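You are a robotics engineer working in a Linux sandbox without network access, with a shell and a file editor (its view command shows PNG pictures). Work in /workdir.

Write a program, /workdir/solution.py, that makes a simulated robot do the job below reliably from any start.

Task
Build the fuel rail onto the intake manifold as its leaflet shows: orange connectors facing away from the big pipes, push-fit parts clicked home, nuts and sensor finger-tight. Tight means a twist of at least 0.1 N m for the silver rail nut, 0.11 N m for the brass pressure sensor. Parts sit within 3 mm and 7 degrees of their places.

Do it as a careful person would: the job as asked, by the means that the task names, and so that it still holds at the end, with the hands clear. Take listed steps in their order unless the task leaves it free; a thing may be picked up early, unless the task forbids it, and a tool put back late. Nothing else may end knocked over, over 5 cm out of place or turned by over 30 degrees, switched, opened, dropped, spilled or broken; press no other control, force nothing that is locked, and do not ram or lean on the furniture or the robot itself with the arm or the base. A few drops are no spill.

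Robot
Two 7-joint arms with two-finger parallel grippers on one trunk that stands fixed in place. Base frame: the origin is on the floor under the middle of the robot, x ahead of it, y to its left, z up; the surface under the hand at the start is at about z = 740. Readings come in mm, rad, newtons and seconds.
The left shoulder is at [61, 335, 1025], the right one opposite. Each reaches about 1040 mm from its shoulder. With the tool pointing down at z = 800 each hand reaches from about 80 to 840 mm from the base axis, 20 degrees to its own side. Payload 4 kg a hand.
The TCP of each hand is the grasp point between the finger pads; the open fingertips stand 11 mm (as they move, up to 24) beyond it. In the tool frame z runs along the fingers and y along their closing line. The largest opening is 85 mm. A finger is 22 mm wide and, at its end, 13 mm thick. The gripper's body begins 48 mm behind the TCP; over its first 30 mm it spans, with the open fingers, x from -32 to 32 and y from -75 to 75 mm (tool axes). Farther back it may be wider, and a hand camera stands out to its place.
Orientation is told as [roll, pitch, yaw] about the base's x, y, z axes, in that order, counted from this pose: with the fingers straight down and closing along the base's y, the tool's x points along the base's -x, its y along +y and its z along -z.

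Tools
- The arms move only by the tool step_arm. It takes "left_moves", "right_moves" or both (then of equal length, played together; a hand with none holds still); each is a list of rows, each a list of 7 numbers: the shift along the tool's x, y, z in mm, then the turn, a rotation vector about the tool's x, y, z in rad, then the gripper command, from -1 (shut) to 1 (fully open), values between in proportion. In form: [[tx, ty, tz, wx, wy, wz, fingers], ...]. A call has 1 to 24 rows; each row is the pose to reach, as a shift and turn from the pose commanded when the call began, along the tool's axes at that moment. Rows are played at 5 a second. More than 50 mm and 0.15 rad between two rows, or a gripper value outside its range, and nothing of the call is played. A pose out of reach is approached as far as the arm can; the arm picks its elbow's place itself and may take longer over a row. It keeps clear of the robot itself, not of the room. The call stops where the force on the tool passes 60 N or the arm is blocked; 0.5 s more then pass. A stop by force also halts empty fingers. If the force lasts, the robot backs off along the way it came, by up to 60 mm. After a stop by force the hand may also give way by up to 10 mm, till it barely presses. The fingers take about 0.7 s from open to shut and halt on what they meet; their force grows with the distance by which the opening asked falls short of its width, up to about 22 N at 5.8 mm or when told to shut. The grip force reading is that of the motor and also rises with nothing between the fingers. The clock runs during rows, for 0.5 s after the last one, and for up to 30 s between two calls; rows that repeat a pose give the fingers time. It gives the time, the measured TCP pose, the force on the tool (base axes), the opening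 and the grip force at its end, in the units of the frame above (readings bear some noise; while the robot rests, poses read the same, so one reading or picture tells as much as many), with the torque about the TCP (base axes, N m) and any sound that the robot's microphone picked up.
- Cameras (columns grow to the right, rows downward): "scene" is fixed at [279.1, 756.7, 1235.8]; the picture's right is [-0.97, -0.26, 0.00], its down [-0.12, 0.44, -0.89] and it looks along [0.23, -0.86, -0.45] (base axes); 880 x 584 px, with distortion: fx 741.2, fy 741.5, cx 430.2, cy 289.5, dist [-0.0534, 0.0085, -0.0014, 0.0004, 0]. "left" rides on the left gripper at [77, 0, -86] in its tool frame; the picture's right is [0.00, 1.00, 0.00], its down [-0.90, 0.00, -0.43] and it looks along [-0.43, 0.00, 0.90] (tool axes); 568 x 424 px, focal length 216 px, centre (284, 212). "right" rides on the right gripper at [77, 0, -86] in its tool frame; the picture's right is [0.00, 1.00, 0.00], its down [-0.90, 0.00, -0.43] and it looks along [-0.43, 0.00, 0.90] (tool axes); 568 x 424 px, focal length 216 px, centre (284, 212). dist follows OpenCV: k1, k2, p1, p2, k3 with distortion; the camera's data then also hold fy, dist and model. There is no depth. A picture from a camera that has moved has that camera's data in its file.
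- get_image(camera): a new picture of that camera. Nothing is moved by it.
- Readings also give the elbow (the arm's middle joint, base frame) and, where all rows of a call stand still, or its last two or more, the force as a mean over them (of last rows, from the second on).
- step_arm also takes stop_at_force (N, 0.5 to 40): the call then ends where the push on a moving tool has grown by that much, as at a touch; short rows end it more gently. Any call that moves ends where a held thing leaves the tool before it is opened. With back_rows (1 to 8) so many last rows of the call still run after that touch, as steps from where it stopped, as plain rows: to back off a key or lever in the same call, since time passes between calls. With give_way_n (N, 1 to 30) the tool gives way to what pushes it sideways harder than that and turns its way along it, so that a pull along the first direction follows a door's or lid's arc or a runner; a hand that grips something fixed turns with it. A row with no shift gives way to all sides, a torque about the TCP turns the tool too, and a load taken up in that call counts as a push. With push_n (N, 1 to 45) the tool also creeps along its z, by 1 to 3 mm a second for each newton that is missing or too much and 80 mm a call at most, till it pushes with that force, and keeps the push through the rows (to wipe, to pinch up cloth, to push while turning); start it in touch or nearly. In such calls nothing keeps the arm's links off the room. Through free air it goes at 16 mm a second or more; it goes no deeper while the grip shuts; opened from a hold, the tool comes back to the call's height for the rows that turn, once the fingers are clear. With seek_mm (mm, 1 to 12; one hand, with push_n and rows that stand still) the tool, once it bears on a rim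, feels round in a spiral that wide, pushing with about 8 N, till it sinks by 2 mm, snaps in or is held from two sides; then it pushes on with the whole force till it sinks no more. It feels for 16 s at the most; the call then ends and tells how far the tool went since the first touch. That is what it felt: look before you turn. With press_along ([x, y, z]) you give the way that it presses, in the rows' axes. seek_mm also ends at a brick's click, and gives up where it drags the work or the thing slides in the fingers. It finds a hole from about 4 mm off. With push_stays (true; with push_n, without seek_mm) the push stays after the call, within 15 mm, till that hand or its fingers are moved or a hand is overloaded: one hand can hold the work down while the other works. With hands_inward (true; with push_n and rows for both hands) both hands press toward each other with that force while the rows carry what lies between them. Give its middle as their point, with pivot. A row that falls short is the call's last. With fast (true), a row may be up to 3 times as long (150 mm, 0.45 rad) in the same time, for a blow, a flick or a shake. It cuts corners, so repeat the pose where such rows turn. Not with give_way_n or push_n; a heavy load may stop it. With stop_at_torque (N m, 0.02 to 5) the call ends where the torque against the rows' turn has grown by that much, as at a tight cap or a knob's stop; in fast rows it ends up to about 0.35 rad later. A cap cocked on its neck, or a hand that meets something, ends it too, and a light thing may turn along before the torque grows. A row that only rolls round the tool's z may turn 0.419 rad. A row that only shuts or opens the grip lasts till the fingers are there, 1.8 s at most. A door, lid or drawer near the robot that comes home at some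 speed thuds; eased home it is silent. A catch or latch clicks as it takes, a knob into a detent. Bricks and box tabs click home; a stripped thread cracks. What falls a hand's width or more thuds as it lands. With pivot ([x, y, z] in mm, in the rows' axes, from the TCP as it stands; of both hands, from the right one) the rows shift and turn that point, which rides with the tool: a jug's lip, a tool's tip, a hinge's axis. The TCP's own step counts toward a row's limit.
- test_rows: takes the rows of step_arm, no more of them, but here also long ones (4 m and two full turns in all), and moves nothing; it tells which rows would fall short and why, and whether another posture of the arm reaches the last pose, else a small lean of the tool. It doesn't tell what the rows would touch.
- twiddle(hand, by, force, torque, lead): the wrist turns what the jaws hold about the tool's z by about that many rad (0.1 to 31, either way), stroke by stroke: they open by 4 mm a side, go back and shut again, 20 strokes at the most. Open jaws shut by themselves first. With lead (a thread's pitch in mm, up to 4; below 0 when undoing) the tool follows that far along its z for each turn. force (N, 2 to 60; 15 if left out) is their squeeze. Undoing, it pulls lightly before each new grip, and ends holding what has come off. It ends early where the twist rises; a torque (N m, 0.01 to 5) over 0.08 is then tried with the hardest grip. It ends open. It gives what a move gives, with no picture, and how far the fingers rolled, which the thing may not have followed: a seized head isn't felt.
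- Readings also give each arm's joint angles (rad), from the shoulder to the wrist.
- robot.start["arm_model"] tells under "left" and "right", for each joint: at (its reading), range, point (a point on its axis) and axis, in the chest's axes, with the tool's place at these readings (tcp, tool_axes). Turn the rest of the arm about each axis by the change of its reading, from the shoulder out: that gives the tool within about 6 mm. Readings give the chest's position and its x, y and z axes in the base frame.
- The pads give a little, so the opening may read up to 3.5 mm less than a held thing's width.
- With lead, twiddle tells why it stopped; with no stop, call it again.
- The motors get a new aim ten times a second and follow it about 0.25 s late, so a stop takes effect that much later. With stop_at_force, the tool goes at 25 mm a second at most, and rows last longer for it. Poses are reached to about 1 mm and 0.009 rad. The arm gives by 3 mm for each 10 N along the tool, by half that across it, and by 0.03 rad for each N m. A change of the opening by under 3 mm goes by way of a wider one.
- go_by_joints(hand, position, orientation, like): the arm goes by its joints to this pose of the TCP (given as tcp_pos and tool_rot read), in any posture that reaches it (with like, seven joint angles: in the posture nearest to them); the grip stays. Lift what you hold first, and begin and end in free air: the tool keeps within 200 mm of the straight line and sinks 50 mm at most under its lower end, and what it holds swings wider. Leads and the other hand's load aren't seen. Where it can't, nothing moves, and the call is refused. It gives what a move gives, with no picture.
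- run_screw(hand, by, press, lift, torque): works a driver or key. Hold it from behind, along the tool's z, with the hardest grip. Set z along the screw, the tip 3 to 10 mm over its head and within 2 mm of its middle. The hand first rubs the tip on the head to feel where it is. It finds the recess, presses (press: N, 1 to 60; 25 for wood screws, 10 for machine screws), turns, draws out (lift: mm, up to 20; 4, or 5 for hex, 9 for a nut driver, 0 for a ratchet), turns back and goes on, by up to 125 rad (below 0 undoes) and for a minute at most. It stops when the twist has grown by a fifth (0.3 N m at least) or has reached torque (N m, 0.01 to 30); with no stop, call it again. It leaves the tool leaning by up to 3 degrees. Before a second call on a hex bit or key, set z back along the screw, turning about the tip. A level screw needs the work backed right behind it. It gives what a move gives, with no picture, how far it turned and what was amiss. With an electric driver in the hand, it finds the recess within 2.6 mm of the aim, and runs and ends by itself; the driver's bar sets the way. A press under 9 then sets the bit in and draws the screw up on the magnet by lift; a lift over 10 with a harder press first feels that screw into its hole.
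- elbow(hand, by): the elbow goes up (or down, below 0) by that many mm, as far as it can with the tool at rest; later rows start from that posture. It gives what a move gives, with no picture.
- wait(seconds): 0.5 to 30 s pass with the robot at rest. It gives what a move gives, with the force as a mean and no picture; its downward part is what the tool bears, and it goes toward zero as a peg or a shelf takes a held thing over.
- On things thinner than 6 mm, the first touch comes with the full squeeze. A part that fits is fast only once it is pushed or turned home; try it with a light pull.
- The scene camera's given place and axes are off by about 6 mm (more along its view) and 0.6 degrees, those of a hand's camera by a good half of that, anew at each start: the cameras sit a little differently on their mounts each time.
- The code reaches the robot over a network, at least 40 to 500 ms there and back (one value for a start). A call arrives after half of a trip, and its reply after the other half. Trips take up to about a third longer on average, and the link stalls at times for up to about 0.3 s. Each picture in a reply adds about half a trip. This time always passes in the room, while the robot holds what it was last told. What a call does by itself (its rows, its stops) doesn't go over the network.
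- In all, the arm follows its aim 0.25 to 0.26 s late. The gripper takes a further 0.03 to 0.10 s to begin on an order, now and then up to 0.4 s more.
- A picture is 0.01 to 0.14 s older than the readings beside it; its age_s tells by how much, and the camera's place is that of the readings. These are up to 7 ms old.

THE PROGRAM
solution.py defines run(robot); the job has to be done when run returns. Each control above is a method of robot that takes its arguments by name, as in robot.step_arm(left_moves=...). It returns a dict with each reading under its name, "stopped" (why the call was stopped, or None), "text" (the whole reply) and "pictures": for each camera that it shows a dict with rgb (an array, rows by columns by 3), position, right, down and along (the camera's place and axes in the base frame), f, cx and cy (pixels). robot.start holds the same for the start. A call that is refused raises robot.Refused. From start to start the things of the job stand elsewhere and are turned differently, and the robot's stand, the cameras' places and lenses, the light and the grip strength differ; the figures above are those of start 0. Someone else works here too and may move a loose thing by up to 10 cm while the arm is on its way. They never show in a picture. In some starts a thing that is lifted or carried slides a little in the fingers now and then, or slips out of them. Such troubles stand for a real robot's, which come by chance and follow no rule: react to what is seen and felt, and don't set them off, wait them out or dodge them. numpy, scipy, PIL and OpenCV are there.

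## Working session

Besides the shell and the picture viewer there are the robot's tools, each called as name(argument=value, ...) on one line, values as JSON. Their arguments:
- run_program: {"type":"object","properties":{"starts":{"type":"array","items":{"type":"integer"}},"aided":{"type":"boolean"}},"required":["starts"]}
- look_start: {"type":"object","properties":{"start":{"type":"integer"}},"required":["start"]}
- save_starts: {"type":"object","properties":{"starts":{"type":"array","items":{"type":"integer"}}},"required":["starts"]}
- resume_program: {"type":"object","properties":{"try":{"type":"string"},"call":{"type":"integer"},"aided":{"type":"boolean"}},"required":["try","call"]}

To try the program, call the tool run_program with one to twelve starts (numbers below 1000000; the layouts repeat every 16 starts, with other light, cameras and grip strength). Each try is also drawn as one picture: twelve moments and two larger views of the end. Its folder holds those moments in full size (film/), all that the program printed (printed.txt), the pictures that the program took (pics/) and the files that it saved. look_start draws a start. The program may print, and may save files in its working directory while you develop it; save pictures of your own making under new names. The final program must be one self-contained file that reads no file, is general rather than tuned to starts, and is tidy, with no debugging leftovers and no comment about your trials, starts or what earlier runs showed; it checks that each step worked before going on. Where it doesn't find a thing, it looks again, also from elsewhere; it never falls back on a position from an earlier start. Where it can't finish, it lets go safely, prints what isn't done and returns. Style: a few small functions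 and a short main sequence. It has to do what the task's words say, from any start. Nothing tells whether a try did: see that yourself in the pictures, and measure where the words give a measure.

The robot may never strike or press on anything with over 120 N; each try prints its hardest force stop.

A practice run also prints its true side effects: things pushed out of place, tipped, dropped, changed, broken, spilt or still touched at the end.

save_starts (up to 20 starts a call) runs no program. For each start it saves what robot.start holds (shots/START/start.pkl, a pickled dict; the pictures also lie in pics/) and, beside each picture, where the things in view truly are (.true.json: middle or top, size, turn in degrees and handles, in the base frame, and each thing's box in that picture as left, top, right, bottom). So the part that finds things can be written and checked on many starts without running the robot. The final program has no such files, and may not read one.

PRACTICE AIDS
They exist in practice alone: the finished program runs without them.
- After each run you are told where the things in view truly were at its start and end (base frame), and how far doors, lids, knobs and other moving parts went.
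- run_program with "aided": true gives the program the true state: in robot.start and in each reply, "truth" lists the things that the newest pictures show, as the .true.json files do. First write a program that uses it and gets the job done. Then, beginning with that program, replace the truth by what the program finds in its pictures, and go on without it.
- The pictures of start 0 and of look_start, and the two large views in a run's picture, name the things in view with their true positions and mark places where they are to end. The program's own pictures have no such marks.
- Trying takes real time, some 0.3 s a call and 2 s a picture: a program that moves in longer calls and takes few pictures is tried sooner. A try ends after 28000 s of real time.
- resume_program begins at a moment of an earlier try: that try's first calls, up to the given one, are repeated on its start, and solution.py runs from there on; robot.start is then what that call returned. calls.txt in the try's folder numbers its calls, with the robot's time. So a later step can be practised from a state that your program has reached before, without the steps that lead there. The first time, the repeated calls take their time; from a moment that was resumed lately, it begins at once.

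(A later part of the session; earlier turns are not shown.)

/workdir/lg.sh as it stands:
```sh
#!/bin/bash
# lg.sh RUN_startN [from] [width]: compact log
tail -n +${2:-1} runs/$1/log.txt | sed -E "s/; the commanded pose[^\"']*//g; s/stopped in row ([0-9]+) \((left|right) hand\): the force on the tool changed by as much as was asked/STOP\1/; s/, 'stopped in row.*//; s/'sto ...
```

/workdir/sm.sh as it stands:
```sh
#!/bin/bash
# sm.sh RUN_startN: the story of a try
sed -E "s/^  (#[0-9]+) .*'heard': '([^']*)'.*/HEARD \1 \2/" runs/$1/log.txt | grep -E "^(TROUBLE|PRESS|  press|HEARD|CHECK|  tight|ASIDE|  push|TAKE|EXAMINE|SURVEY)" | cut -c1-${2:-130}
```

run_program(starts=[48,49,50,54,55,56,57,58,59,60])

```text
start 48: the program ran to its end; ended at 1594 s after 552 calls; force stops 0; side effects: none; picture: runs/026_start48/film.png
truly, at the start (base frame, mm): intake manifold middle [550.0, 1.0, 803.0], turned -90.0 degrees; fuel rail middle [643.0, 3.0, 778.0], turned -90.0 degrees; injector grommet middle [381.0, 195.0, 747.0], turned 130.0 degrees; injector grommet middle [358.0, -10.0, 747.0], turned -179.0 degrees; injector grommet middle [432.0, -204.0, 747.0], turned 174.0 degrees; injector grommet middle [435.0, 254.0, 747.0], turned 137.0 degrees; rail spacer middle [362.0, -83.0, 760.0], turned -148.0 degrees; rail spacer middle [480.0, -284.0, 760.0], turned -66.0 degrees; brass pressure sensor middle [330.0, -221.0, 760.0], turned 144.0 degrees; red pulse damper middle [368.0, 144.0, 757.0], turned -89.0 degrees; fuel injector middle [360.0, 92.0, 748.0], turned 178.0 degrees; fuel injector middle [495.0, 240.0, 748.0], turned -167.0 degrees; fuel injector middle [322.0, 183.0, 748.0], turned -150.0 degrees; fuel injector middle [699.0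, 7.0, 748.0], turned 0.0 degrees; silver rail nut middle [381.0, -201.0, 745.0], turned 9.0 degrees; yellow dust cap middle [478.0, -6.0, 749.0], turned 65.0 degrees
truly, at the end (base frame, mm): intake manifold middle [550.0, 0.0, 803.0], turned -90.0 degrees; fuel rail middle [542.0, -1.0, 845.0], turned -90.0 degrees; injector grommet middle [524.0, 48.0, 768.0], turned -172.0 degrees; injector grommet middle [524.0, -48.0, 768.0], turned 113.0 degrees; injector grommet middle [525.0, -144.0, 768.0], turned 120.0 degrees; injector grommet middle [524.0, 144.0, 768.0], turned 123.0 degrees; rail spacer middle [557.0, 96.0, 825.0], turned -125.0 degrees; brass pressure sensor middle [524.0, -36.0, 872.0], turned 160.0 degrees; red pulse damper middle [524.0, 39.0, 868.0], turned -111.0 degrees; fuel injector middle [517.0, -144.0, 792.0], turned -91.0 degrees; fuel injector middle [516.0, 48.0, 792.0], turned -90.0 degrees; fuel injector middle [517.0, -48.0, 792.0], turned -88.0 degrees; fuel injector middle [516.0, 144.0, 792.0], turned -90.0 degrees; silver rail nut middle [557.0, 96.0, 855.0], turned -26.0 degrees; yellow dust cap middle [523.0, 151.0, 865.0], turned 140.0 degrees; pump cover bolt middle [375.0, 521.0, 758.0], turned -90.0 degrees

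start 49: the program ran to its end; ended at 1913 s after 752 calls; force stops 0; side effects: none; picture: runs/026_start49/film.png
truly, at the start (base frame, mm): intake manifold middle [482.0, 152.0, 803.0], turned -90.0 degrees; fuel rail middle [593.0, 153.0, 778.0], turned -90.0 degrees; injector grommet middle [321.0, 224.0, 747.0], turned 59.0 degrees; injector grommet middle [296.0, 167.0, 747.0], turned 128.0 degrees; injector grommet middle [319.0, -9.0, 751.0], turned -169.0 degrees; injector grommet middle [481.0, -61.0, 747.0], turned -80.0 degrees; rail spacer middle [366.0, -56.0, 760.0], turned -111.0 degrees; rail spacer middle [298.0, 354.0, 760.0], turned -10.0 degrees; brass pressure sensor middle [302.0, 395.0, 760.0], turned -173.0 degrees; red pulse damper middle [317.0, 18.0, 760.0], turned -1.0 degrees; fuel injector middle [367.0, 400.0, 748.0], turned -172.0 degrees; fuel injector middle [303.0, 285.0, 748.0], turned -103.0 degrees; fuel injector middle [405.0, 240.0, 782.0], turned -160.0 degrees; fuel injector middle [412.0, 126.0, 748.0], turned 14.0 degrees; silver rail nut middle [443.0, -59.0, 745.0], turned -140.0 degrees; yellow dust cap middle [305.0, 62.0, 747.0], turned -166.0 degrees
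truly, at the end (base frame, mm): intake manifold middle [481.0, 152.0, 803.0], turned -90.0 degrees; fuel rail middle [474.0, 152.0, 845.0], turned -90.0 degrees; injector grommet middle [455.0, 104.0, 768.0], turned -18.0 degrees; injector grommet middle [455.0, 201.0, 768.0], turned 92.0 degrees; injector grommet middle [456.0, 8.0, 768.0], turned 119.0 degrees; injector grommet middle [455.0, 296.0, 768.0], turned -29.0 degrees; rail spacer middle [489.0, 248.0, 825.0], turned -71.0 degrees; rail spacer middle [489.0, 56.0, 825.0], turned -57.0 degrees; brass pressure sensor middle [456.0, 117.0, 872.0], turned 148.0 degrees; red pulse damper middle [456.0, 192.0, 868.0], turned 15.0 degrees; fuel injector middle [448.0, 200.0, 792.0], turned -90.0 degrees; fuel injector middle [448.0, 297.0, 792.0], turned -92.0 degrees; fuel injector middle [448.0, 8.0, 792.0], turned -91.0 degrees; fuel injector middle [448.0, 104.0, 792.0], turned -89.0 degrees; silver rail nut middle [489.0, 248.0, 855.0], turned -122.0 degrees; yellow dust cap middle [456.0, 0.0, 865.0], turned 135.0 degrees

start 50: the program ran to its end; ended at 1616 s after 603 calls; force stops 0; side effects: none; picture: runs/026_start50/film.png
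truly, at the start (base frame, mm): intake manifold middle [487.0, -1.0, 803.0], turned -90.0 degrees; fuel rail middle [618.0, 30.0, 766.0], turned 99.0 degrees; injector grommet middle [275.0, 194.0, 747.0], turned -7.0 degrees; injector grommet middle [286.0, 76.0, 747.0], turned -175.0 degrees; injector grommet middle [295.0, 118.0, 747.0], turned 153.0 degrees; injector grommet middle [263.0, 264.0, 747.0], turned -78.0 degrees; rail spacer middle [336.0, 136.0, 760.0], turned 66.0 degrees; rail spacer middle [282.0, -198.0, 760.0], turned -95.0 degrees; brass pressure sensor middle [374.0, -165.0, 760.0], turned 127.0 degrees; red pulse damper middle [272.0, 135.0, 757.0], turned 47.0 degrees; fuel injector middle [346.0, 239.0, 748.0], turned 37.0 degrees; fuel injector middle [426.0, 254.0, 754.0], turned -16.0 degrees; fuel injector middle [445.0, 221.0, 748.0], turned 177.0 degrees; fuel injector middle [315.0, -37.0, 748.0], turned 21.0 degrees; silver rail nut middle [324.0, -168.0, 745.0], turned 17.0 degrees; yellow dust cap middle [441.0, -248.0, 749.0], turned -28.0 degrees
truly, at the end (base frame, mm): intake manifold middle [487.0, -1.0, 803.0], turned -90.0 degrees; fuel rail middle [480.0, -1.0, 845.0], turned -91.0 degrees; injector grommet middle [461.0, -49.0, 768.0], turned -71.0 degrees; injector grommet middle [463.0, 143.0, 768.0], turned 109.0 degrees; injector grommet middle [460.0, -145.0, 768.0], turned 39.0 degrees; injector grommet middle [462.0, 47.0, 768.0], turned -153.0 degrees; rail spacer middle [495.0, -97.0, 825.0], turned 30.0 degrees; rail spacer middle [496.0, 95.0, 825.0], turned -58.0 degrees; brass pressure sensor middle [461.0, -36.0, 872.0], turned -174.0 degrees; red pulse damper middle [462.0, 39.0, 868.0], turned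 24.0 degrees; fuel injector middle [454.0, 47.0, 792.0], turned -90.0 degrees; fuel injector middle [452.0, -145.0, 792.0], turned -89.0 degrees; fuel injector middle [455.0, 143.0, 792.0], turned -91.0 degrees; fuel injector middle [453.0, -49.0, 792.0], turned -91.0 degrees; silver rail nut middle [494.0, -98.0, 855.0], turned 11.0 degrees; yellow dust cap middle [463.0, 151.0, 865.0], turned -3.0 degrees

start 54: the program ran to its end; ended at 1798 s after 619 calls; force stops 0; side effects: none; picture: runs/026_start54/film.png
truly, at the start (base frame, mm): intake manifold middle [529.0, 57.0, 803.0], turned 83.0 degrees; fuel rail middle [643.0, 53.0, 778.0], turned -90.0 degrees; injector grommet middle [600.0, 279.0, 747.0], turned 150.0 degrees; injector grommet middle [322.0, 59.0, 747.0], turned -39.0 degrees; injector grommet middle [388.0, 62.0, 747.0], turned 77.0 degrees; injector grommet middle [492.0, -195.0, 747.0], turned -127.0 degrees; rail spacer middle [352.0, -134.0, 760.0], turned 139.0 degrees; rail spacer middle [335.0, -64.0, 760.0], turned -71.0 degrees; brass pressure sensor middle [400.0, -130.0, 760.0], turned 151.0 degrees; red pulse damper middle [325.0, 99.0, 756.0], turned -46.0 degrees; fuel injector middle [351.0, 275.0, 748.0], turned 68.0 degrees; fuel injector middle [366.0, 324.0, 748.0], turned 97.0 degrees; fuel injector middle [315.0, 137.0, 748.0], turned -101.0 degrees; fuel injector middle [382.0, 136.0, 748.0], turned 53.0 degrees; silver rail nut middle [366.0, 0.0, 745.0], turned 98.0 degrees; yellow dust cap middle [708.0, -23.0, 749.0], turned 15.0 degrees
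truly, at the end (base frame, mm): intake manifold middle [529.0, 57.0, 803.0], turned 83.0 degrees; fuel rail middle [537.0, 55.0, 845.0], turned 83.0 degrees; injector grommet middle [571.0, 197.0, 768.0], turned 174.0 degrees; injector grommet middle [560.0, 101.0, 768.0], turned -1.0 degrees; injector grommet middle [549.0, 7.0, 768.0], turned 123.0 degrees; injector grommet middle [538.0, -89.0, 768.0], turned -171.0 degrees; rail spacer middle [509.0, -37.0, 825.0], turned 167.0 degrees; rail spacer middle [532.0, 153.0, 825.0], turned -34.0 degrees; brass pressure sensor middle [559.0, 88.0, 872.0], turned 170.0 degrees; red pulse damper middle [550.0, 13.0, 868.0], turned 155.0 degrees; fuel injector middle [579.0, 196.0, 792.0], turned 84.0 degrees; fuel injector middle [567.0, 100.0, 792.0], turned 79.0 degrees; fuel injector middle [545.0, -90.0, 792.0], turned 83.0 degrees; fuel injector middle [556.0, 5.0, 792.0], turned 84.0 degrees; silver rail nut middle [509.0, -37.0, 855.0], turned 99.0 degrees; yellow dust cap middle [536.0, -98.0, 865.0], turned -33.0 degrees

start 55: the program ran to its end; ended at 1760 s after 618 calls; force stops 0; side effects: none; picture: runs/026_start55/film.png
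truly, at the start (base frame, mm): intake manifold middle [595.0, -34.0, 803.0], turned -92.0 degrees; fuel rail middle [693.0, -47.0, 778.0], turned -90.0 degrees; injector grommet middle [377.0, -110.0, 747.0], turned -55.0 degrees; injector grommet middle [381.0, -231.0, 747.0], turned 45.0 degrees; injector grommet middle [604.0, 177.0, 747.0], turned 169.0 degrees; injector grommet middle [513.0, -193.0, 747.0], turned -21.0 degrees; rail spacer middle [461.0, 17.0, 760.0], turned 141.0 degrees; rail spacer middle [376.0, -23.0, 760.0], turned 170.0 degrees; brass pressure sensor middle [378.0, 113.0, 760.0], turned -6.0 degrees; red pulse damper middle [436.0, -35.0, 757.0], turned -143.0 degrees; fuel injector middle [390.0, 14.0, 748.0], turned 74.0 degrees; fuel injector middle [444.0, -185.0, 748.0], turned -17.0 degrees; fuel injector middle [403.0, 239.0, 748.0], turned 44.0 degrees; fuel injector middle [414.0, 88.0, 751.0], turned 165.0 degrees; silver rail nut middle [379.0, 80.0, 745.0], turned 75.0 degrees; yellow dust cap middle [439.0, -265.0, 749.0], turned -119.0 degrees
truly, at the end (base frame, mm): intake manifold middle [595.0, -34.0, 803.0], turned -92.0 degrees; fuel rail middle [588.0, -34.0, 845.0], turned -92.0 degrees; injector grommet middle [565.0, -177.0, 768.0], turned -72.0 degrees; injector grommet middle [571.0, 14.0, 768.0], turned 121.0 degrees; injector grommet middle [574.0, 111.0, 768.0], turned -169.0 degrees; injector grommet middle [568.0, -80.0, 768.0], turned -46.0 degrees; rail spacer middle [607.0, 62.0, 825.0], turned 119.0 degrees; rail spacer middle [601.0, -131.0, 825.0], turned 142.0 degrees; brass pressure sensor middle [569.0, -69.0, 872.0], turned 155.0 degrees; red pulse damper middle [571.0, 6.0, 868.0],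 turned 168.0 degrees; fuel injector middle [557.0, -176.0, 792.0], turned -98.0 degrees; fuel injector middle [560.0, -81.0, 792.0], turned -92.0 degrees; fuel injector middle [564.0, 15.0, 792.0], turned -89.0 degrees; fuel injector middle [567.0, 111.0, 792.0], turned -92.0 degrees; silver rail nut middle [600.0, -130.0, 855.0], turned -16.0 degrees; yellow dust cap middle [565.0, -186.0, 865.0], turned -128.0 degrees

start 56: the program ran to its end; ended at 2276 s after 1110 calls; force stops 0; side effects: none; picture: runs/026_start56/film.png
truly, at the start (base frame, mm): intake manifold middle [491.0, 52.0, 803.0], turned 92.0 degrees; fuel rail middle [593.0, 103.0, 778.0], turned -90.0 degrees; injector grommet middle [525.0, 296.0, 747.0], turned 46.0 degrees; injector grommet middle [411.0, 114.0, 747.0], turned 134.0 degrees; injector grommet middle [275.0, 282.0, 747.0], turned -45.0 degrees; injector grommet middle [336.0, -10.0, 747.0], turned -70.0 degrees; rail spacer middle [325.0, 230.0, 760.0], turned -144.0 degrees; rail spacer middle [510.0, 335.0, 760.0], turned 105.0 degrees; brass pressure sensor middle [267.0, 53.0, 760.0], turned -138.0 degrees; red pulse damper middle [419.0, 225.0, 755.0], turned 54.0 degrees; fuel injector middle [269.0, 121.0, 748.0], turned -91.0 degrees; fuel injector middle [307.0, 331.0, 748.0], turned 105.0 degrees; fuel injector middle [379.0, 334.0, 748.0], turned 40.0 degrees; fuel injector middle [306.0, 136.0, 748.0], turned -116.0 degrees; silver rail nut middle [657.0, 5.0, 745.0], turned 160.0 degrees; yellow dust cap middle [342.0, -135.0, 749.0], turned -12.0 degrees
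truly, at the end (base frame, mm): intake manifold middle [491.0, 52.0, 803.0], turned 92.0 degrees; fuel rail middle [593.0, 103.0, 778.0], turned -90.0 degrees; injector grommet middle [515.0, 101.0, 768.0], turned 32.0 degrees; injector grommet middle [512.0, 197.0, 768.0], turned 125.0 degrees; injector grommet middle [521.0, -91.0, 768.0], turned 24.0 degrees; injector grommet middle [518.0, 5.0, 768.0], turned -106.0 degrees; rail spacer middle [486.0, -44.0, 825.0], turned -167.0 degrees; rail spacer middle [480.0, 147.0, 825.0], turned 89.0 degrees; brass pressure sensor middle [267.0, 53.0, 760.0], turned -138.0 degrees; red pulse damper middle [418.0, 216.0, 756.0], turned 72.0 degrees; fuel injector middle [525.0, 5.0, 792.0], turned 92.0 degrees; fuel injector middle [341.0, 279.0, 751.0], turned 178.0 degrees; fuel injector middle [523.0, 101.0, 792.0], turned 91.0 degrees; silver rail nut middle [657.0, 5.0, 745.0], turned 160.0 degrees; yellow dust cap middle [342.0, -135.0, 749.0], turned -12.0 degrees; silver rail nut middle [301.0, -104.0, 745.0], turned -122.0 degrees
Stopped: the left hand fell short. Not fitted: rail, nut, nut, damper, sensor, cap, cap

start 57: the program ran to its end; ended at 1848 s after 657 calls; force stops 0; side effects: none; picture: runs/026_start57/film.png
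truly, at the start (base frame, mm): intake manifold middle [546.0, 43.0, 803.0], turned -89.0 degrees; fuel rail middle [643.0, 53.0, 778.0], turned -90.0 degrees; injector grommet middle [562.0, 256.0, 747.0], turned 96.0 degrees; injector grommet middle [590.0, 308.0, 747.0], turned 36.0 degrees; injector grommet middle [373.0, 122.0, 747.0], turned -70.0 degrees; injector grommet middle [382.0, -41.0, 747.0], turned -131.0 degrees; rail spacer middle [420.0, 295.0, 760.0], turned -172.0 degrees; rail spacer middle [427.0, -99.0, 760.0], turned -176.0 degrees; brass pressure sensor middle [363.0, 193.0, 760.0], turned -8.0 degrees; red pulse damper middle [374.0, 41.0, 759.0], turned 178.0 degrees; fuel injector middle [324.0, 253.0, 748.0], turned 116.0 degrees; fuel injector middle [465.0, 294.0, 748.0], turned -3.0 degrees; fuel injector middle [401.0, 51.0, 748.0], turned -142.0 degrees; fuel injector middle [485.0, 48.0, 749.0], turned 0.0 degrees; silver rail nut middle [339.0, -23.0, 745.0], turned 148.0 degrees; yellow dust cap middle [311.0, 193.0, 749.0], turned -6.0 degrees
truly, at the end (base frame, mm): intake manifold middle [547.0, 43.0, 803.0], turned -89.0 degrees; fuel rail middle [539.0, 43.0, 845.0], turned -89.0 degrees; injector grommet middle [523.0, -102.0, 768.0], turned 171.0 degrees; injector grommet middle [521.0, -5.0, 768.0], turned 6.0 degrees; injector grommet middle [520.0, 91.0, 768.0], turned -16.0 degrees; injector grommet middle [519.0, 186.0, 768.0], turned -107.0 degrees; rail spacer middle [556.0, -54.0, 825.0], turned 168.0 degrees; rail spacer middle [552.0, 139.0, 825.0], turned -146.0 degrees; brass pressure sensor middle [521.0, 8.0, 872.0], turned -12.0 degrees; red pulse damper middle [520.0, 83.0, 868.0], turned 76.0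 degrees; fuel injector middle [511.0, 186.0, 792.0], turned -88.0 degrees; fuel injector middle [514.0, -6.0, 792.0], turned -87.0 degrees; fuel injector middle [516.0, -102.0, 792.0], turned -90.0 degrees; fuel injector middle [512.0, 90.0, 792.0], turned -92.0 degrees; silver rail nut middle [556.0, -53.0, 855.0], turned 153.0 degrees; yellow dust cap middle [518.0, 195.0, 865.0], turned -16.0 degrees

start 58: the program ran to its end; ended at 1640 s after 642 calls; force stops 0; side effects: none; picture: runs/026_start58/film.png
truly, at the start (base frame, mm): intake manifold middle [590.0, -2.0, 803.0], turned -88.0 degrees; fuel rail middle [693.0, 3.0, 778.0], turned -90.0 degrees; injector grommet middle [512.0, -20.0, 747.0], turned 159.0 degrees; injector grommet middle [586.0, 248.0, 747.0], turned 141.0 degrees; injector grommet middle [514.0, 65.0, 747.0], turned 6.0 degrees; injector grommet middle [402.0, -179.0, 747.0], turned -153.0 degrees; rail spacer middle [446.0, 241.0, 760.0], turned -73.0 degrees; rail spacer middle [370.0, 224.0, 760.0], turned -123.0 degrees; brass pressure sensor middle [465.0, -199.0, 760.0], turned -90.0 degrees; red pulse damper middle [437.0, -131.0, 757.0], turned 167.0 degrees; fuel injector middle [540.0, 82.0, 755.0], turned 72.0 degrees; fuel injector middle [401.0, -26.0, 748.0], turned 90.0 degrees; fuel injector middle [483.0, 308.0, 748.0], turned 132.0 degrees; fuel injector middle [389.0, 81.0, 748.0], turned 125.0 degrees; silver rail nut middle [438.0, 20.0, 745.0], turned 161.0 degrees; yellow dust cap middle [510.0, -162.0, 749.0], turned 116.0 degrees
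truly, at the end (base frame, mm): intake manifold middle [590.0, -2.0, 803.0], turned -88.0 degrees; fuel rail middle [581.0, -2.0, 845.0], turned -88.0 degrees; injector grommet middle [563.0, 46.0, 768.0], turned 10.0 degrees; injector grommet middle [566.0, -50.0, 768.0], turned 136.0 degrees; injector grommet middle [560.0, 141.0, 768.0], turned -10.0 degrees; injector grommet middle [568.0, -146.0, 768.0], turned -166.0 degrees; rail spacer middle [595.0, 94.0, 825.0], turned -85.0 degrees; rail spacer middle [602.0, -97.0, 825.0], turned -170.0 degrees; brass pressure sensor middle [565.0, -38.0, 872.0], turned -66.0 degrees; red pulse damper middle [562.0, 37.0, 868.0], turned -167.0 degrees; fuel injector middle [555.0, 45.0, 792.0], turned -89.0 degrees; fuel injector middle [561.0, -147.0, 792.0], turned -88.0 degrees; fuel injector middle [552.0, 141.0, 792.0], turned -89.0 degrees; fuel injector middle [558.0, -51.0, 792.0], turned -87.0 degrees; silver rail nut middle [595.0, 94.0, 855.0], turned 175.0 degrees; yellow dust cap middle [559.0, 149.0, 865.0], turned 89.0 degrees

start 59: the program ran to its end; ended at 1713 s after 583 calls; force stops 0; side effects: none; picture: runs/026_start59/film.png
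truly, at the start (base frame, mm): intake manifold middle [532.0, 103.0, 803.0], turned -90.0 degrees; fuel rail middle [686.0, 55.0, 766.0], turned -91.0 degrees; injector grommet middle [342.0, 257.0, 747.0], turned -100.0 degrees; injector grommet middle [632.0, 301.0, 747.0], turned 128.0 degrees; injector grommet middle [339.0, 25.0, 747.0], turned 175.0 degrees; injector grommet middle [349.0, 214.0, 747.0], turned 69.0 degrees; rail spacer middle [485.0, -124.0, 760.0], turned -134.0 degrees; rail spacer middle [596.0, -118.0, 760.0], turned 136.0 degrees; brass pressure sensor middle [406.0, 11.0, 760.0], turned -42.0 degrees; red pulse damper middle [407.0, -63.0, 757.0], turned -123.0 degrees; fuel injector middle [329.0, 127.0, 748.0], turned -127.0 degrees; fuel injector middle [414.0, 351.0, 748.0], turned -69.0 degrees; fuel injector middle [322.0, -47.0, 748.0], turned -66.0 degrees; fuel injector middle [457.0, 27.0, 782.0], turned -176.0 degrees; silver rail nut middle [391.0, -129.0, 745.0], turned -107.0 degrees; yellow dust cap middle [385.0, 61.0, 749.0], turned 39.0 degrees
truly, at the end (base frame, mm): intake manifold middle [532.0, 103.0, 803.0], turned -90.0 degrees; fuel rail middle [524.0, 103.0, 845.0], turned -90.0 degrees; injector grommet middle [506.0, -41.0, 768.0], turned -112.0 degrees; injector grommet middle [507.0, 151.0, 768.0], turned 143.0 degrees; injector grommet middle [506.0, 247.0, 768.0], turned -163.0 degrees; injector grommet middle [506.0, 55.0, 768.0], turned -6.0 degrees; rail spacer middle [541.0, 199.0, 825.0], turned -117.0 degrees; rail spacer middle [539.0, 7.0, 825.0], turned -122.0 degrees; brass pressure sensor middle [507.0, 68.0, 872.0], turned -55.0 degrees; red pulse damper middle [507.0, 143.0, 868.0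], turned -78.0 degrees; fuel injector middle [499.0, 247.0, 792.0], turned -91.0 degrees; fuel injector middle [498.0, 151.0, 792.0], turned -91.0 degrees; fuel injector middle [498.0, -41.0, 792.0], turned -91.0 degrees; fuel injector middle [498.0, 55.0, 792.0], turned -91.0 degrees; silver rail nut middle [540.0, 199.0, 855.0], turned -81.0 degrees; yellow dust cap middle [506.0, -49.0, 865.0], turned 51.0 degrees

start 60: the program ran to its end; ended at 2153 s after 816 calls; force stops 0; side effects: none; picture: runs/026_start60/film.png
truly, at the start (base frame, mm): intake manifold middle [434.0, 86.0, 803.0], turned -90.0 degrees; fuel rail middle [543.0, 103.0, 778.0], turned -90.0 degrees; injector grommet middle [360.0, 154.0, 747.0], turned -92.0 degrees; injector grommet middle [276.0, 185.0, 747.0], turned -129.0 degrees; injector grommet middle [268.0, 141.0, 747.0], turned -123.0 degrees; injector grommet middle [239.0, 307.0, 747.0], turned -169.0 degrees; rail spacer middle [283.0, 229.0, 760.0], turned 84.0 degrees; rail spacer middle [303.0, -40.0, 760.0], turned 25.0 degrees; brass pressure sensor middle [344.0, -53.0, 760.0], turned 11.0 degrees; red pulse damper middle [224.0, -83.0, 757.0], turned 70.0 degrees; fuel injector middle [343.0, 336.0, 748.0], turned 38.0 degrees; fuel injector middle [429.0, 305.0, 749.0], turned -120.0 degrees; fuel injector middle [253.0, 349.0, 748.0], turned -63.0 degrees; fuel injector middle [209.0, 86.0, 748.0], turned -150.0 degrees; silver rail nut middle [257.0, -21.0, 745.0], turned -118.0 degrees; yellow dust cap middle [214.0, -181.0, 749.0], turned -48.0 degrees
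truly, at the end (base frame, mm): intake manifold middle [433.0, 86.0, 803.0], turned -90.0 degrees; fuel rail middle [425.0, 85.0, 845.0], turned -90.0 degrees; injector grommet middle [406.0, -58.0, 768.0], turned 109.0 degrees; injector grommet middle [408.0, 229.0, 768.0], turned 151.0 degrees; injector grommet middle [407.0, 37.0, 768.0], turned 159.0 degrees; injector grommet middle [408.0, 134.0, 768.0], turned 116.0 degrees; rail spacer middle [441.0, 181.0, 825.0], turned 65.0 degrees; brass pressure sensor middle [407.0, 50.0, 872.0], turned 132.0 degrees; red pulse damper middle [407.0, 125.0, 868.0], turned 115.0 degrees; fuel injector middle [400.0, 230.0, 792.0], turned -91.0 degrees; fuel injector middle [398.0, -58.0, 792.0], turned -92.0 degrees; fuel injector middle [399.0, 38.0, 792.0], turned -89.0 degrees; fuel injector middle [400.0, 134.0, 792.0], turned -90.0 degrees; silver rail nut middle [441.0, 181.0, 855.0], turned -93.0 degrees; yellow dust cap middle [406.0, -67.0, 865.0], turned 27.0 degrees; yellow dust cap middle [408.0, 237.0, 865.0], turned -45.0 degrees
```

```bash
cd /workdir; pkill -f 'seq 1 400'; cp -r src src_v6; grep Mem mon.txt | awk '{if($3>m)m=$3} END{print m}'; for s in 48 49 50 54 55 57 58 59 60; do echo == $s; ./sm.sh 026_start$s 110 | grep -E "TROUBLE|PRESS|press|pop|thud|crack|ASIDE"; done; echo; ./sm.sh 026_start56 120 | tail -n +20
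```

```text
2349
== 48
== 49
ASIDE injector
HEARD #261 pop
TROUBLE no injector lies where one was seen
PRESS injector [455.6 8.3 753.6] tilt 0.2 yaw -89.9 16 0.093
  press 6 0.604 1
PRESS injector [455.4 104.3 753.7] tilt 0.2 yaw -89.9 1 0.127
  press 6 0.618 0
TROUBLE the nut found no way in
== 50
HEARD #407 pop, pop
PRESS injector [459.7 -145.6 754.1] tilt 0.2 yaw -90.4 3 0.327
  press 6 -0.809 1
PRESS injector [461.7 142.4 753.8] tilt 0.2 yaw -90.4 51 0.428
HEARD #421 pop
  press 6 -0.905 2
PRESS injector [461.0 46.4 753.9] tilt 0.2 yaw -90.4 51 0.292
  press 6 -0.607 2
PRESS injector [460.3 -49.6 754.0] tilt 0.2 yaw -90.4 51 0.361
  press 6 -0.208 1
PRESS injector [459.7 -145.6 754.1] tilt 0.2 yaw -90.4 3 0.427
  press 12 -1.609 1
PRESS injector [461.7 142.4 753.8] tilt 0.2 yaw -90.4 51 0.428
  press 12 -0.905 0
== 54
== 55
HEARD #443 thud
TROUBLE the right hand did not get through: stopped in row 17 (right hand): the held thing left the tool; the 
PRESS cap [574.6 118.5 854.4] tilt 0.2 yaw 28.1 0 0.118
  press 18 0.983 -1
== 57
TROUBLE the fingers met something beside the injector
== 58
ASIDE injector
TROUBLE the left hand did not get through: stopped in row 1 (left hand): the held thing left the tool; the com
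HEARD #333 pop
PRESS injector [559.0 141.0 753.5] tilt 0.3 yaw -88.0 1 0.171
  press 6 0.876 1
PRESS injector [569.1 -146.8 753.3] tilt 0.3 yaw -88.0 15 0.199
  press 6 0.992 0
== 59
PRESS cap [506.2 254.9 854.3] tilt 0.3 yaw -60.0 1 0.022
  press 18 1.243 -1
== 60
TROUBLE the grommet found no way in
PRESS cap [407.9 237.2 853.9] tilt 0.3 yaw -60.3 1 0.071
  press 18 1.402 -1

EXAMINE grommet [378.4 -85.6 739.4] tilt 0.0 yaw -137.7 -> [378.7 -85.3 739.4] tilt 0.0 yaw -137.7 0.753
TAKE grommet right 18 lean 0.045 0.181 T 0.0 [517.8 5.5 759.4] tilt 0.2 yaw -163.2
CHECK grommet 1 [0.0 0.2 0.9] tilt 0.5 yaw 0.0 0.548 0
EXAMINE injector [306.5 112.4 748.0] tilt 89.8 yaw -94.7 -> [306.5 112.4 747.8] tilt 89.6 yaw -98.9 0.634
TAKE injector right 76 lean 0.369 2.591 T 0.0 [312.8 279.1 748.0] tilt 90.0 yaw -90.0
EXAMINE injector [312.8 279.1 748.0] tilt 90.0 yaw -90.0 -> [312.4 279.4 747.9] tilt 89.5 yaw -11.0 0.738
TAKE injector right 17 lean 44.528 45.0 T 0.0 [384.7 227.1 756.5] tilt 0.0 yaw 90.0
EXAMINE injector [384.7 227.1 744.5] tilt 0.0 yaw 90.0 -> [384.9 228.2 744.9] tilt 0.8 yaw 116.5 0.633
TAKE injector left 17 lean 0.837 0.165 T 0.0 [512.6 196.5 753.2] tilt 0.2 yaw 91.7
HEARD #295 snap
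  push 1.067
CHECK injector 1 [0.3 -0.0 0.5] tilt 0.3 yaw 0.3 0.441 -1
EXAMINE injector [268.8 328.5 747.3] tilt 88.6 yaw 77.8 -> [268.8 328.1 747.5] tilt 89.0 yaw 66.6 0.605
TAKE injector left 17 lean 43.974 45.0 T 0.0 [384.7 127.1 756.5] tilt 0.0 yaw 60.0
TROUBLE out of reach
SURVEY [516.6 52.6 739.3] tilt 0.1 yaw 91.7 
EXAMINE injector [384.2 127.6 745.1] tilt 0.2 yaw 90.4 -> [386.0 126.1 744.1] tilt 1.9 yaw 89.1 0.569
TAKE injector right 17 lean 1.917 0.139 T 0.0 [520.8 -91.3 753.1] tilt 0.1 yaw 91.7
HEARD #368 snap
  push 1.195
CHECK injector 1 [-0.2 -0.1 0.3] tilt 0.3 yaw -0.1 0.315 -1
EXAMINE injector [360.9 367.4 747.5] tilt 89.1 yaw 6.2 -> [360.9 367.2 747.4] tilt 88.8 yaw 2.2 0.631
TAKE injector left 17 lean 28.841 60.0 T 0.2 [384.7 177.1 756.5] tilt 0.0 yaw 60.0
TROUBLE the left hand fell short
SURVEY [516.5 52.6 739.4] tilt 0.1 yaw 91.6 
EXAMINE injector [343.4 125.2 747.7] tilt 89.8 yaw -112.0 -> [343.4 125.7 747.4] tilt 89.7 yaw -103.6 0.654
TAKE injector right 17 lean 0.274 1.277 T 0.0 [312.8 79.5 748.0] tilt 90.0 yaw -146.3
EXAMINE injector [312.8 79.5 748.0] tilt 90.0 yaw -146.3 -> [312.7 79.6 747.7] tilt 89.4 yaw -128.8 0.614
TAKE injector right 17 lean 29.446 60.0 T 0.0 [384.6 277.1 756.5] tilt 0.0 yaw -90.0
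EXAMINE injector [384.6 277.1 744.5] tilt 0.0 yaw -90.0 -> [384.5 277.6 745.2] tilt 0.6 yaw -96.5 0.588
TAKE injector left 17 lean 0.576 0.115 T 0.0 [515.2 100.5 753.5] tilt 0.1 yaw 91.6
HEARD #481 snap
  push 1.1
CHECK injector 1 [0.1 -0.5 0.8] tilt 0.4 yaw -0.9 0.509 -1
EXAMINE injector [360.2 366.4 746.9] tilt 88.5 yaw 14.5 -> [360.0 366.7 747.2] tilt 89.3 yaw 22.9 0.649
TAKE injector left 17 lean 29.3 60.0 T 0.2 [384.7 177.1 756.5] tilt 0.0 yaw 60.0
TROUBLE the left hand fell short
SURVEY [516.5 52.5 739.4] tilt 0.0 yaw 91.7 
EXAMINE injector [360.4 366.7 747.4] tilt 89.2 yaw 15.2 -> [360.2 366.8 747.5] tilt 89.2 yaw 10.9 0.629
TAKE injector left 17 lean 29.174 60.0 T 0.2 [384.7 177.1 756.5] tilt 0.0 yaw 60.0
TROUBLE the left hand fell short
SURVEY [516.5 52.5 739.6] tilt 0.1 yaw 91.6 
EXAMINE injector [360.0 366.4 747.1] tilt 88.9 yaw 19.2 -> [360.4 366.7 747.3] tilt 88.8 yaw 17.4 0.633
TAKE injector left 17 lean 28.818 60.0 T 0.2 [384.7 177.1 756.5] tilt 0.0 yaw 60.0
TROUBLE the left hand did not get through: stopped in row 22 (left hand): the held thing left the tool; the commanded po
SURVEY [516.5 52.6 739.5] tilt 0.0 yaw 91.7 
EXAMINE injector [512.3 196.3 753.9] tilt 0.6 yaw 90.8 -> [512.2 196.7 754.6] tilt 0.4 yaw 93.7 0.547
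TAKE injector left 17 lean 0.417 0.037 T 0.2 [517.9 4.6 753.5] tilt 0.0 yaw 91.7
HEARD #642 pop
TROUBLE out of reach
SURVEY [516.5 52.5 739.5] tilt 0.0 yaw 91.7 
EXAMINE injector [339.0 241.4 743.2] tilt 68.2 yaw 175.0 -> [339.2 241.4 743.6] tilt 68.7 yaw 177.6 0.578
TAKE injector left 17 lean 38.683 30.0 T 0.4 [384.7 14.1 756.5] tilt 0.0 yaw 120.0
TROUBLE the left hand fell short
SURVEY [516.4 52.5 739.4] tilt 0.1 yaw 91.7 
EXAMINE injector [520.7 -91.6 753.5] tilt 0.3 yaw 92.4 -> [520.5 -91.2 754.0] tilt 0.9 yaw 91.9 0.475
TAKE injector right 17 lean 0.85 0.093 T 0.2 [517.9 4.5 753.4] tilt 0.1 yaw 91.7
HEARD #743 pop
HEARD #748 snap
  push 0.671
CHECK injector 1 [1.1 -0.4 -0.1] tilt 1.3 yaw -1.0 0.309 1
PRESS injector [511.7 196.5 753.3] tilt 0.1 yaw 91.8 8 0.236
  press 6 -14.972 2
PRESS injector [520.5 -91.4 753.6] tilt 0.1 yaw 91.8 12 0.172
  press 6 -15.357 2
PRESS injector [514.6 100.6 753.4] tilt 0.1 yaw 91.8 7 0.244
  press 6 1.033 2
PRESS injector [517.6 4.6 753.5] tilt 0.1 yaw 91.8 7 0.196
TROUBLE the left hand fell short
SURVEY [516.5 52.4 739.4] tilt 0.0 yaw 91.6 
PRESS injector [512.3 196.4 753.4] tilt 0.0 yaw 91.6 8 0.236
  press 6 -16.336 2
PRESS injector [520.6 -91.5 753.4] tilt 0.0 yaw 91.6 12 0.172
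  press 6 -15.673 2
PRESS injector [515.1 100.4 753.4] tilt 0.0 yaw 91.6 7 0.245
HEARD #815 pop
  press 6 0.585 3
PRESS injector [517.8 4.4 753.4] tilt 0.0 yaw 91.6 7 0.197
TROUBLE the left hand fell short
SURVEY [516.4 52.4 739.6] tilt 0.1 yaw 91.6 
PRESS injector [512.2 196.4 753.6] tilt 0.1 yaw 91.6 8 0.236
  press 6 -14.424 3
PRESS injector [520.5 -91.5 753.7] tilt 0.1 yaw 91.6 12 0.172
  press 6 -14.348 3
PRESS injector [515.0 100.4 753.6] tilt 0.1 yaw 91.6 7 0.245
HEARD #863 snap
  press 6 0.768 2
PRESS injector [517.8 4.5 753.6] tilt 0.1 yaw 91.6 7 0.197
TROUBLE the left hand fell short
SURVEY [516.4 52.4 739.6] tilt 0.0 yaw 91.6 
PRESS injector [512.3 196.4 753.6] tilt 0.0 yaw 91.6 8 0.236
  press 6 -15.872 2
PRESS injector [520.5 -91.5 753.6] tilt 0.0 yaw 91.6 12 0.172
  press 6 -14.357 2
PRESS injector [515.0 100.4 753.6] tilt 0.0 yaw 91.6 7 0.245
  press 6 0.833 2
PRESS injector [517.8 4.5 753.6] tilt 0.0 yaw 91.6 7 0.197
TROUBLE the left hand fell short
SURVEY [516.4 52.4 739.5] tilt 0.0 yaw 91.6 
PRESS injector [512.3 196.3 753.5] tilt 0.0 yaw 91.6 8 0.236
  press 6 -14.601 2
PRESS injector [520.5 -91.6 753.5] tilt 0.0 yaw 91.6 12 0.172
  press 6 -13.943 2
PRESS injector [515.0 100.3 753.5] tilt 0.0 yaw 91.6 7 0.245
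  press 6 0.685 2
PRESS injector [517.7 4.4 753.5] tilt 0.0 yaw 91.6 7 0.197
TROUBLE the left hand fell short
SURVEY [516.4 52.4 739.4] tilt 0.0 yaw 91.7 
PRESS injector [512.2 196.4 753.5] tilt 0.0 yaw 91.7 8 0.236
  press 6 -13.874 2
PRESS injector [520.5 -91.5 753.4] tilt 0.0 yaw 91.7 12 0.172
  press 6 -14.956 2
PRESS injector [515.0 100.4 753.4] tilt 0.0 yaw 91.7 7 0.244
  press 6 1.066 2
PRESS injector [517.8 4.5 753.4] tilt 0.0 yaw 91.7 7 0.197
TROUBLE the left hand fell short
SURVEY [516.4 52.4 739.6] tilt 0.0 yaw 91.6 
PRESS injector [512.3 196.4 753.6] tilt 0.0 yaw 91.6 8 0.236
  press 6 -14.775 2
PRESS injector [520.5 -91.5 753.6] tilt 0.0 yaw 91.6 12 0.172
  press 6 -15.719 2
PRESS injector [515.0 100.4 753.6] tilt 0.0 yaw 91.6 7 0.245
  press 6 0.71 2
PRESS injector [517.8 4.4 753.6] tilt 0.0 yaw 91.6 7 0.197
TROUBLE the left hand fell short
SURVEY [516.4 52.4 739.3] tilt 0.0 yaw 91.6 
PRESS injector [512.3 196.4 753.4] tilt 0.0 yaw 91.6 8 0.236
  press 6 -15.082 2
PRESS injector [520.5 -91.5 753.3] tilt 0.0 yaw 91.6 12 0.172
  press 6 -13.908 2
PRESS injector [515.0 100.4 753.4] tilt 0.0 yaw 91.6 7 0.245
  press 6 0.943 2
PRESS injector [517.8 4.4 753.3] tilt 0.0 yaw 91.6 7 0.197
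TROUBLE the left hand fell short
```

```bash
cd /workdir && grep -n "TROUBLE" runs/026_start56/log.txt | head -9; for n in $(grep -n "TROUBLE" runs/026_start56/log.txt | head -2 | cut -d: -f1); do ./lg.sh 026_start56 $((n-16)) 330 | head -17; echo; done
```

```text
192:TROUBLE no grommet lies where one was seen
468:TROUBLE out of reach
576:TROUBLE the left hand fell short
728:TROUBLE the left hand fell short
804:TROUBLE the left hand fell short
867:TROUBLE the left hand did not get through: stopped in row 22 (left hand): the held thing left the tool; the commanded pose is now the measured one
932:TROUBLE out of reach
1007:TROUBLE the left hand fell short
1114:TROUBLE the left hand fell short
 #116 look l
 manifold [0.04,0.17,0.15] -0.416 0.843
CHECK grommet 1 [-0.1 0.0 1.5] tilt 0.3 yaw -0.0 0.577 0
 #117 l 232.8 [377.9 34.0 821.9] h-0.77 w 25.4 
 #118 look l
 #119 l 234.3 [296.1 -53.5 818.4] h-0.77 w 25.4 Mz 0.03 
 #120 look l
 #121 l 235.7 [358.5 -33.4 819.8] h-0.78 w 25.4 
 #122 look l
 #123 l 244.6 [275.9 -12.1 819.3] h1.58 w 25.4 Mz 0.03 
 #124 look l
 #125 l 246.2 [396.2 -7.9 818.9] h1.58 w 25.4 Mz -0.04 
 #126 look l
 #127 l 247.5 [334.2 20.7 818.2] h1.58 w 25.4 
 #128 look l
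EXAMINE grommet [336.0 -10.4 739.6] tilt 0.0 yaw -0.0 -> [335.9 -9.8 739.5] tilt 0.0 yaw -0.0 0.061
TROUBLE no grommet lies where one was seen

 #311 l 608.0 [375.6 111.8 814.6] h1.02 l-0.41,-0.67 w 16.7 Mz 0.03 
 #312 look l
 inhand [0.51,-0.01,-0.56] [-0.19,-0.6,-0.25] 0.693
 #313 l 609.0 [375.7 111.5 808.3] h1.02 l-0.41,-0.67 w 16.7 
 #314 l 610.6 [375.2 111.9 803.9] h1.02 l-0.41,-0.67 w 16.7 Mz 0.03 {"STOP5's line,as far along as the tool got"}
 peck [0,0] 8.629 [-0.16,0.25]
 #315 l 611.4 [375.0 111.8 807.0] h1.02 l-0.41,-0.67 w 16.7 
 #316 l 612.1 [375.4 111.1 805.7] h1.02 l-0.41,-0.67 w 16.7 
 #317 l 613.4 [375.4 111.0 805.2] h1.02 l-0.41,-0.67 w 16.7 {"STOP3's line,as far along as the tool got"}
 peck [0,0] 9.929 [0.04,-0.65]
 #318 l 614.1 [375.4 110.8 808.4] h1.02 l-0.41,-0.67 w 16.7 
 #319 l 614.9 [376.1 112.5 807.2] h1.03 l-0.41,-0.67 w 16.7 
 #320 l 617.3 [376.0 112.7 794.2] h1.03 l-0.41,-0.67 w 16.7 
 peck [0.56,0.7] -1.071 [0.91,1.11]
 #321 l 618.3 [376.1 112.6 794.3] h1.03 l-0.41,-0.68 w 25.3 Mz 0.03 
 #322 l 619.9 [369.0 100.1 808.4] h1.03 l-0.41,-0.68 w 25.3 {'left hand out of reach,approached as far as the arm can': "row 5 (row 5: the arm would meet the robot's body; short by 4.0 mm and 0.0 rad)"}
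TROUBLE out of reach
```

```bash
cd /workdir && for n in 576 867 932 1007 1114; do ./lg.sh 026_start56 $((n-9)) 380 | head -10; echo; done; grep -h "out of reach" runs/02[56]*/log.txt | sed -E 's/.*(row [0-9]+: [^;]*);.*/\1/; s/row [0-9]+: //' | sort | uniq -c; grep -c "out of reach" runs/02[56]*/log.txt
```

```text
 #389 l 788.6 [382.6 340.8 823.3] h-0.88 l0.32,-0.39 w 16.7 
 #390 l 790.0 [381.8 343.5 777.0] h-0.88 l0.32,-0.39 w 16.7 
 #391 look l
 inhand [0.43,0.11,-0.81] [0.08,-0.82,0.04] 0.601
 #392 l 791.0 [381.0 341.3 770.1] h-0.88 l0.32,-0.39 w 16.7 
 #393 l 792.6 [382.2 340.5 767.3] h-0.88 l0.32,-0.39 w 16.7 Mz 0.06 {"STOP4's line,as far along as the tool got"}
 peck [0,0] -0.001 [-0.5,-0.47]
 #394 l 793.6 [382.2 340.5 767.3] h-0.88 l0.32,-0.39 w 25.7 Mz -0.03 
 #395 l 795.8 [393.7 326.9 798.8] h-0.88 l0.32,-0.39 w 25.7 
TROUBLE the left hand fell short

EXAMINE injector [360.0 366.4 747.1] tilt 88.9 yaw 19.2 -> [360.4 366.7 747.3] tilt 88.8 yaw 17.4 0.633
TAKE injector left 17 lean 28.818 60.0 T 0.2 [384.7 177.1 756.5] tilt 0.0 yaw 60.0
 #595 l 1186.1 [402.9 315.0 819.9] h-0.89 w 25.5 
 #596 l 1188.1 [382.5 340.2 812.9] h-0.89 l0.31,-0.39 w 25.5 Mz -0.03 
 #597 l 1190.5 [381.6 340.5 775.3] h-0.89 l0.31,-0.39 w 25.5 Mz 0.03 
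 #598 l 1191.8 [381.6 339.7 767.2] h-0.90 l0.32,-0.40 w 25.5 
 #599 l 1192.8 [381.7 339.9 767.4] h-0.90 l0.32,-0.40 w 16.9 
 #600 l 1194.8 [381.5 341.0 798.0] h-0.90 l0.32,-0.40 w 16.9 
 #601 l 1200.1 [374.4 179.1 822.0] h0.81 w 0.0 {'stopped in row 22 (left hand): the held thing left the tool'}
TROUBLE the left hand did not get through: stopped in row 22 (left hand): the held thing left the tool

 #637 l 1293.1 [489.2 176.0 880.1] h-2.34 w 25.0 Mz 0.04 
 #638 l 1298.5 [511.5 197.0 869.5] h0.06 w 25.0 
 #639 l 1300.9 [513.2 196.9 831.0] h0.06 w 25.0 
 #640 l 1302.3 [513.3 197.1 823.7] h0.06 w 25.0 
 #641 l 1303.3 [513.3 197.1 823.8] h0.06 w 16.8 
 #642 l 1305.3 [512.5 196.9 853.0] h0.06 w 16.8 {'heard': 'pop'}
 #643 l 1308.4 [518.5 43.7 911.6] h0.04 w 16.8 Mz 0.03 {'left hand out of reach,approached as far as the arm can': 'row 11 (row 11: joint 1 at its end (1 is at the shoulder); short by 15.0 mm and 0.0 rad)'}
 #644 l 1309.2 [519.7 43.5 910.3] h0.04 w 16.8 {'left hand out of reach,approached as far as the arm can': 'row 1 (row 1: joint 1 at its end (1 is at the shoulder); short by 12.0 mm and 0.0 rad)'}
 #645 l 1311.1 [520.1 44.0 935.3] h0.05 w 16.8 {'left hand out of reach,approached as far as the arm can': 'row 7 (row 7: joint 1 at its end (1 is at the shoulder); short by 4.0 mm and 0.0 rad)'}
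TROUBLE out of reach

 #691 l 1414.6 [376.3 41.2 880.1] h0.65 w 16.9 
 #692 l 1419.9 [342.2 299.7 786.8] h1.52 l0.02,0.68 w 16.9 
 #693 look l
 inhand [0.39,0.05,-0.73] [-0.07,-1.43,0.01] 0.572
 #694 l 1420.8 [341.1 300.5 779.8] h1.52 l0.01,0.67 w 16.9 
 #695 l 1422.7 [341.2 300.5 775.8] h1.52 l0.01,0.67 w 16.9 Mz -0.03 {"STOP4's line,as far along as the tool got"}
 peck [0,0] -0.012 [-0.04,-0.35]
 #696 l 1423.6 [341.2 300.6 775.8] h1.52 l0.01,0.67 w 25.9 
 #697 l 1425.8 [341.4 323.5 803.9] h1.52 l0.01,0.67 w 25.9 
TROUBLE the left hand fell short

 #764 r 1594.4 [379.2 -489.7 1062.2] h0.01 w 0.3 
 #765 l 1597.6 [515.0 100.3 872.2] h-1.01 w 0.1 
 #766 l 1599.0 [515.0 100.6 857.0] h-1.01 w 0.1 
 #767 l 1601.0 [514.1 100.8 854.2] h-1.02 w 0.1 Mz 0.04 {"STOP7's line,as far along as the tool got"}
 press 6 1.033 2
 #768 l 1601.8 [515.1 99.7 873.2] h-1.02 w 0.1 
PRESS injector [517.6 4.6 753.5] tilt 0.1 yaw 91.8 7 0.196
 #769 l 1603.2 [514.4 41.5 872.9] h-1.01 w 0.1 {'left hand out of reach,approached as far as the arm can': 'row 2 (row 2: joint 1 at its end (1 is at the shoulder); short by 4.0 mm and 0.0 rad)'}
 #770 l 1603.9 [514.4 41.9 873.2] h-1.02 w 0.1 {'left hand out of reach,approached as far as the arm can': 'row 1 (row 1: joint 1 at its end (1 is at the shoulder); short by 13.0 mm and 0.0 rad)'}
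TROUBLE the left hand fell short

      2 TROUBLE out of reach
     25 joint 1 at its end (1 is at the shoulder)
      4 joint 1, 7 at its end (1 is at the shoulder)
      2 the arm would meet the robot's body
runs/025_start33/log.txt:0
runs/025_start35/log.txt:0
runs/025_start37/log.txt:0
runs/025_start46/log.txt:0
runs/025_start47/log.txt:0
runs/026_start48/log.txt:0
runs/026_start49/log.txt:0
runs/026_start50/log.txt:0
runs/026_start54/log.txt:0
runs/026_start55/log.txt:0
runs/026_start56/log.txt:33
runs/026_start57/log.txt:0
runs/026_start58/log.txt:0
runs/026_start59/log.txt:0
runs/026_start60/log.txt:0
```

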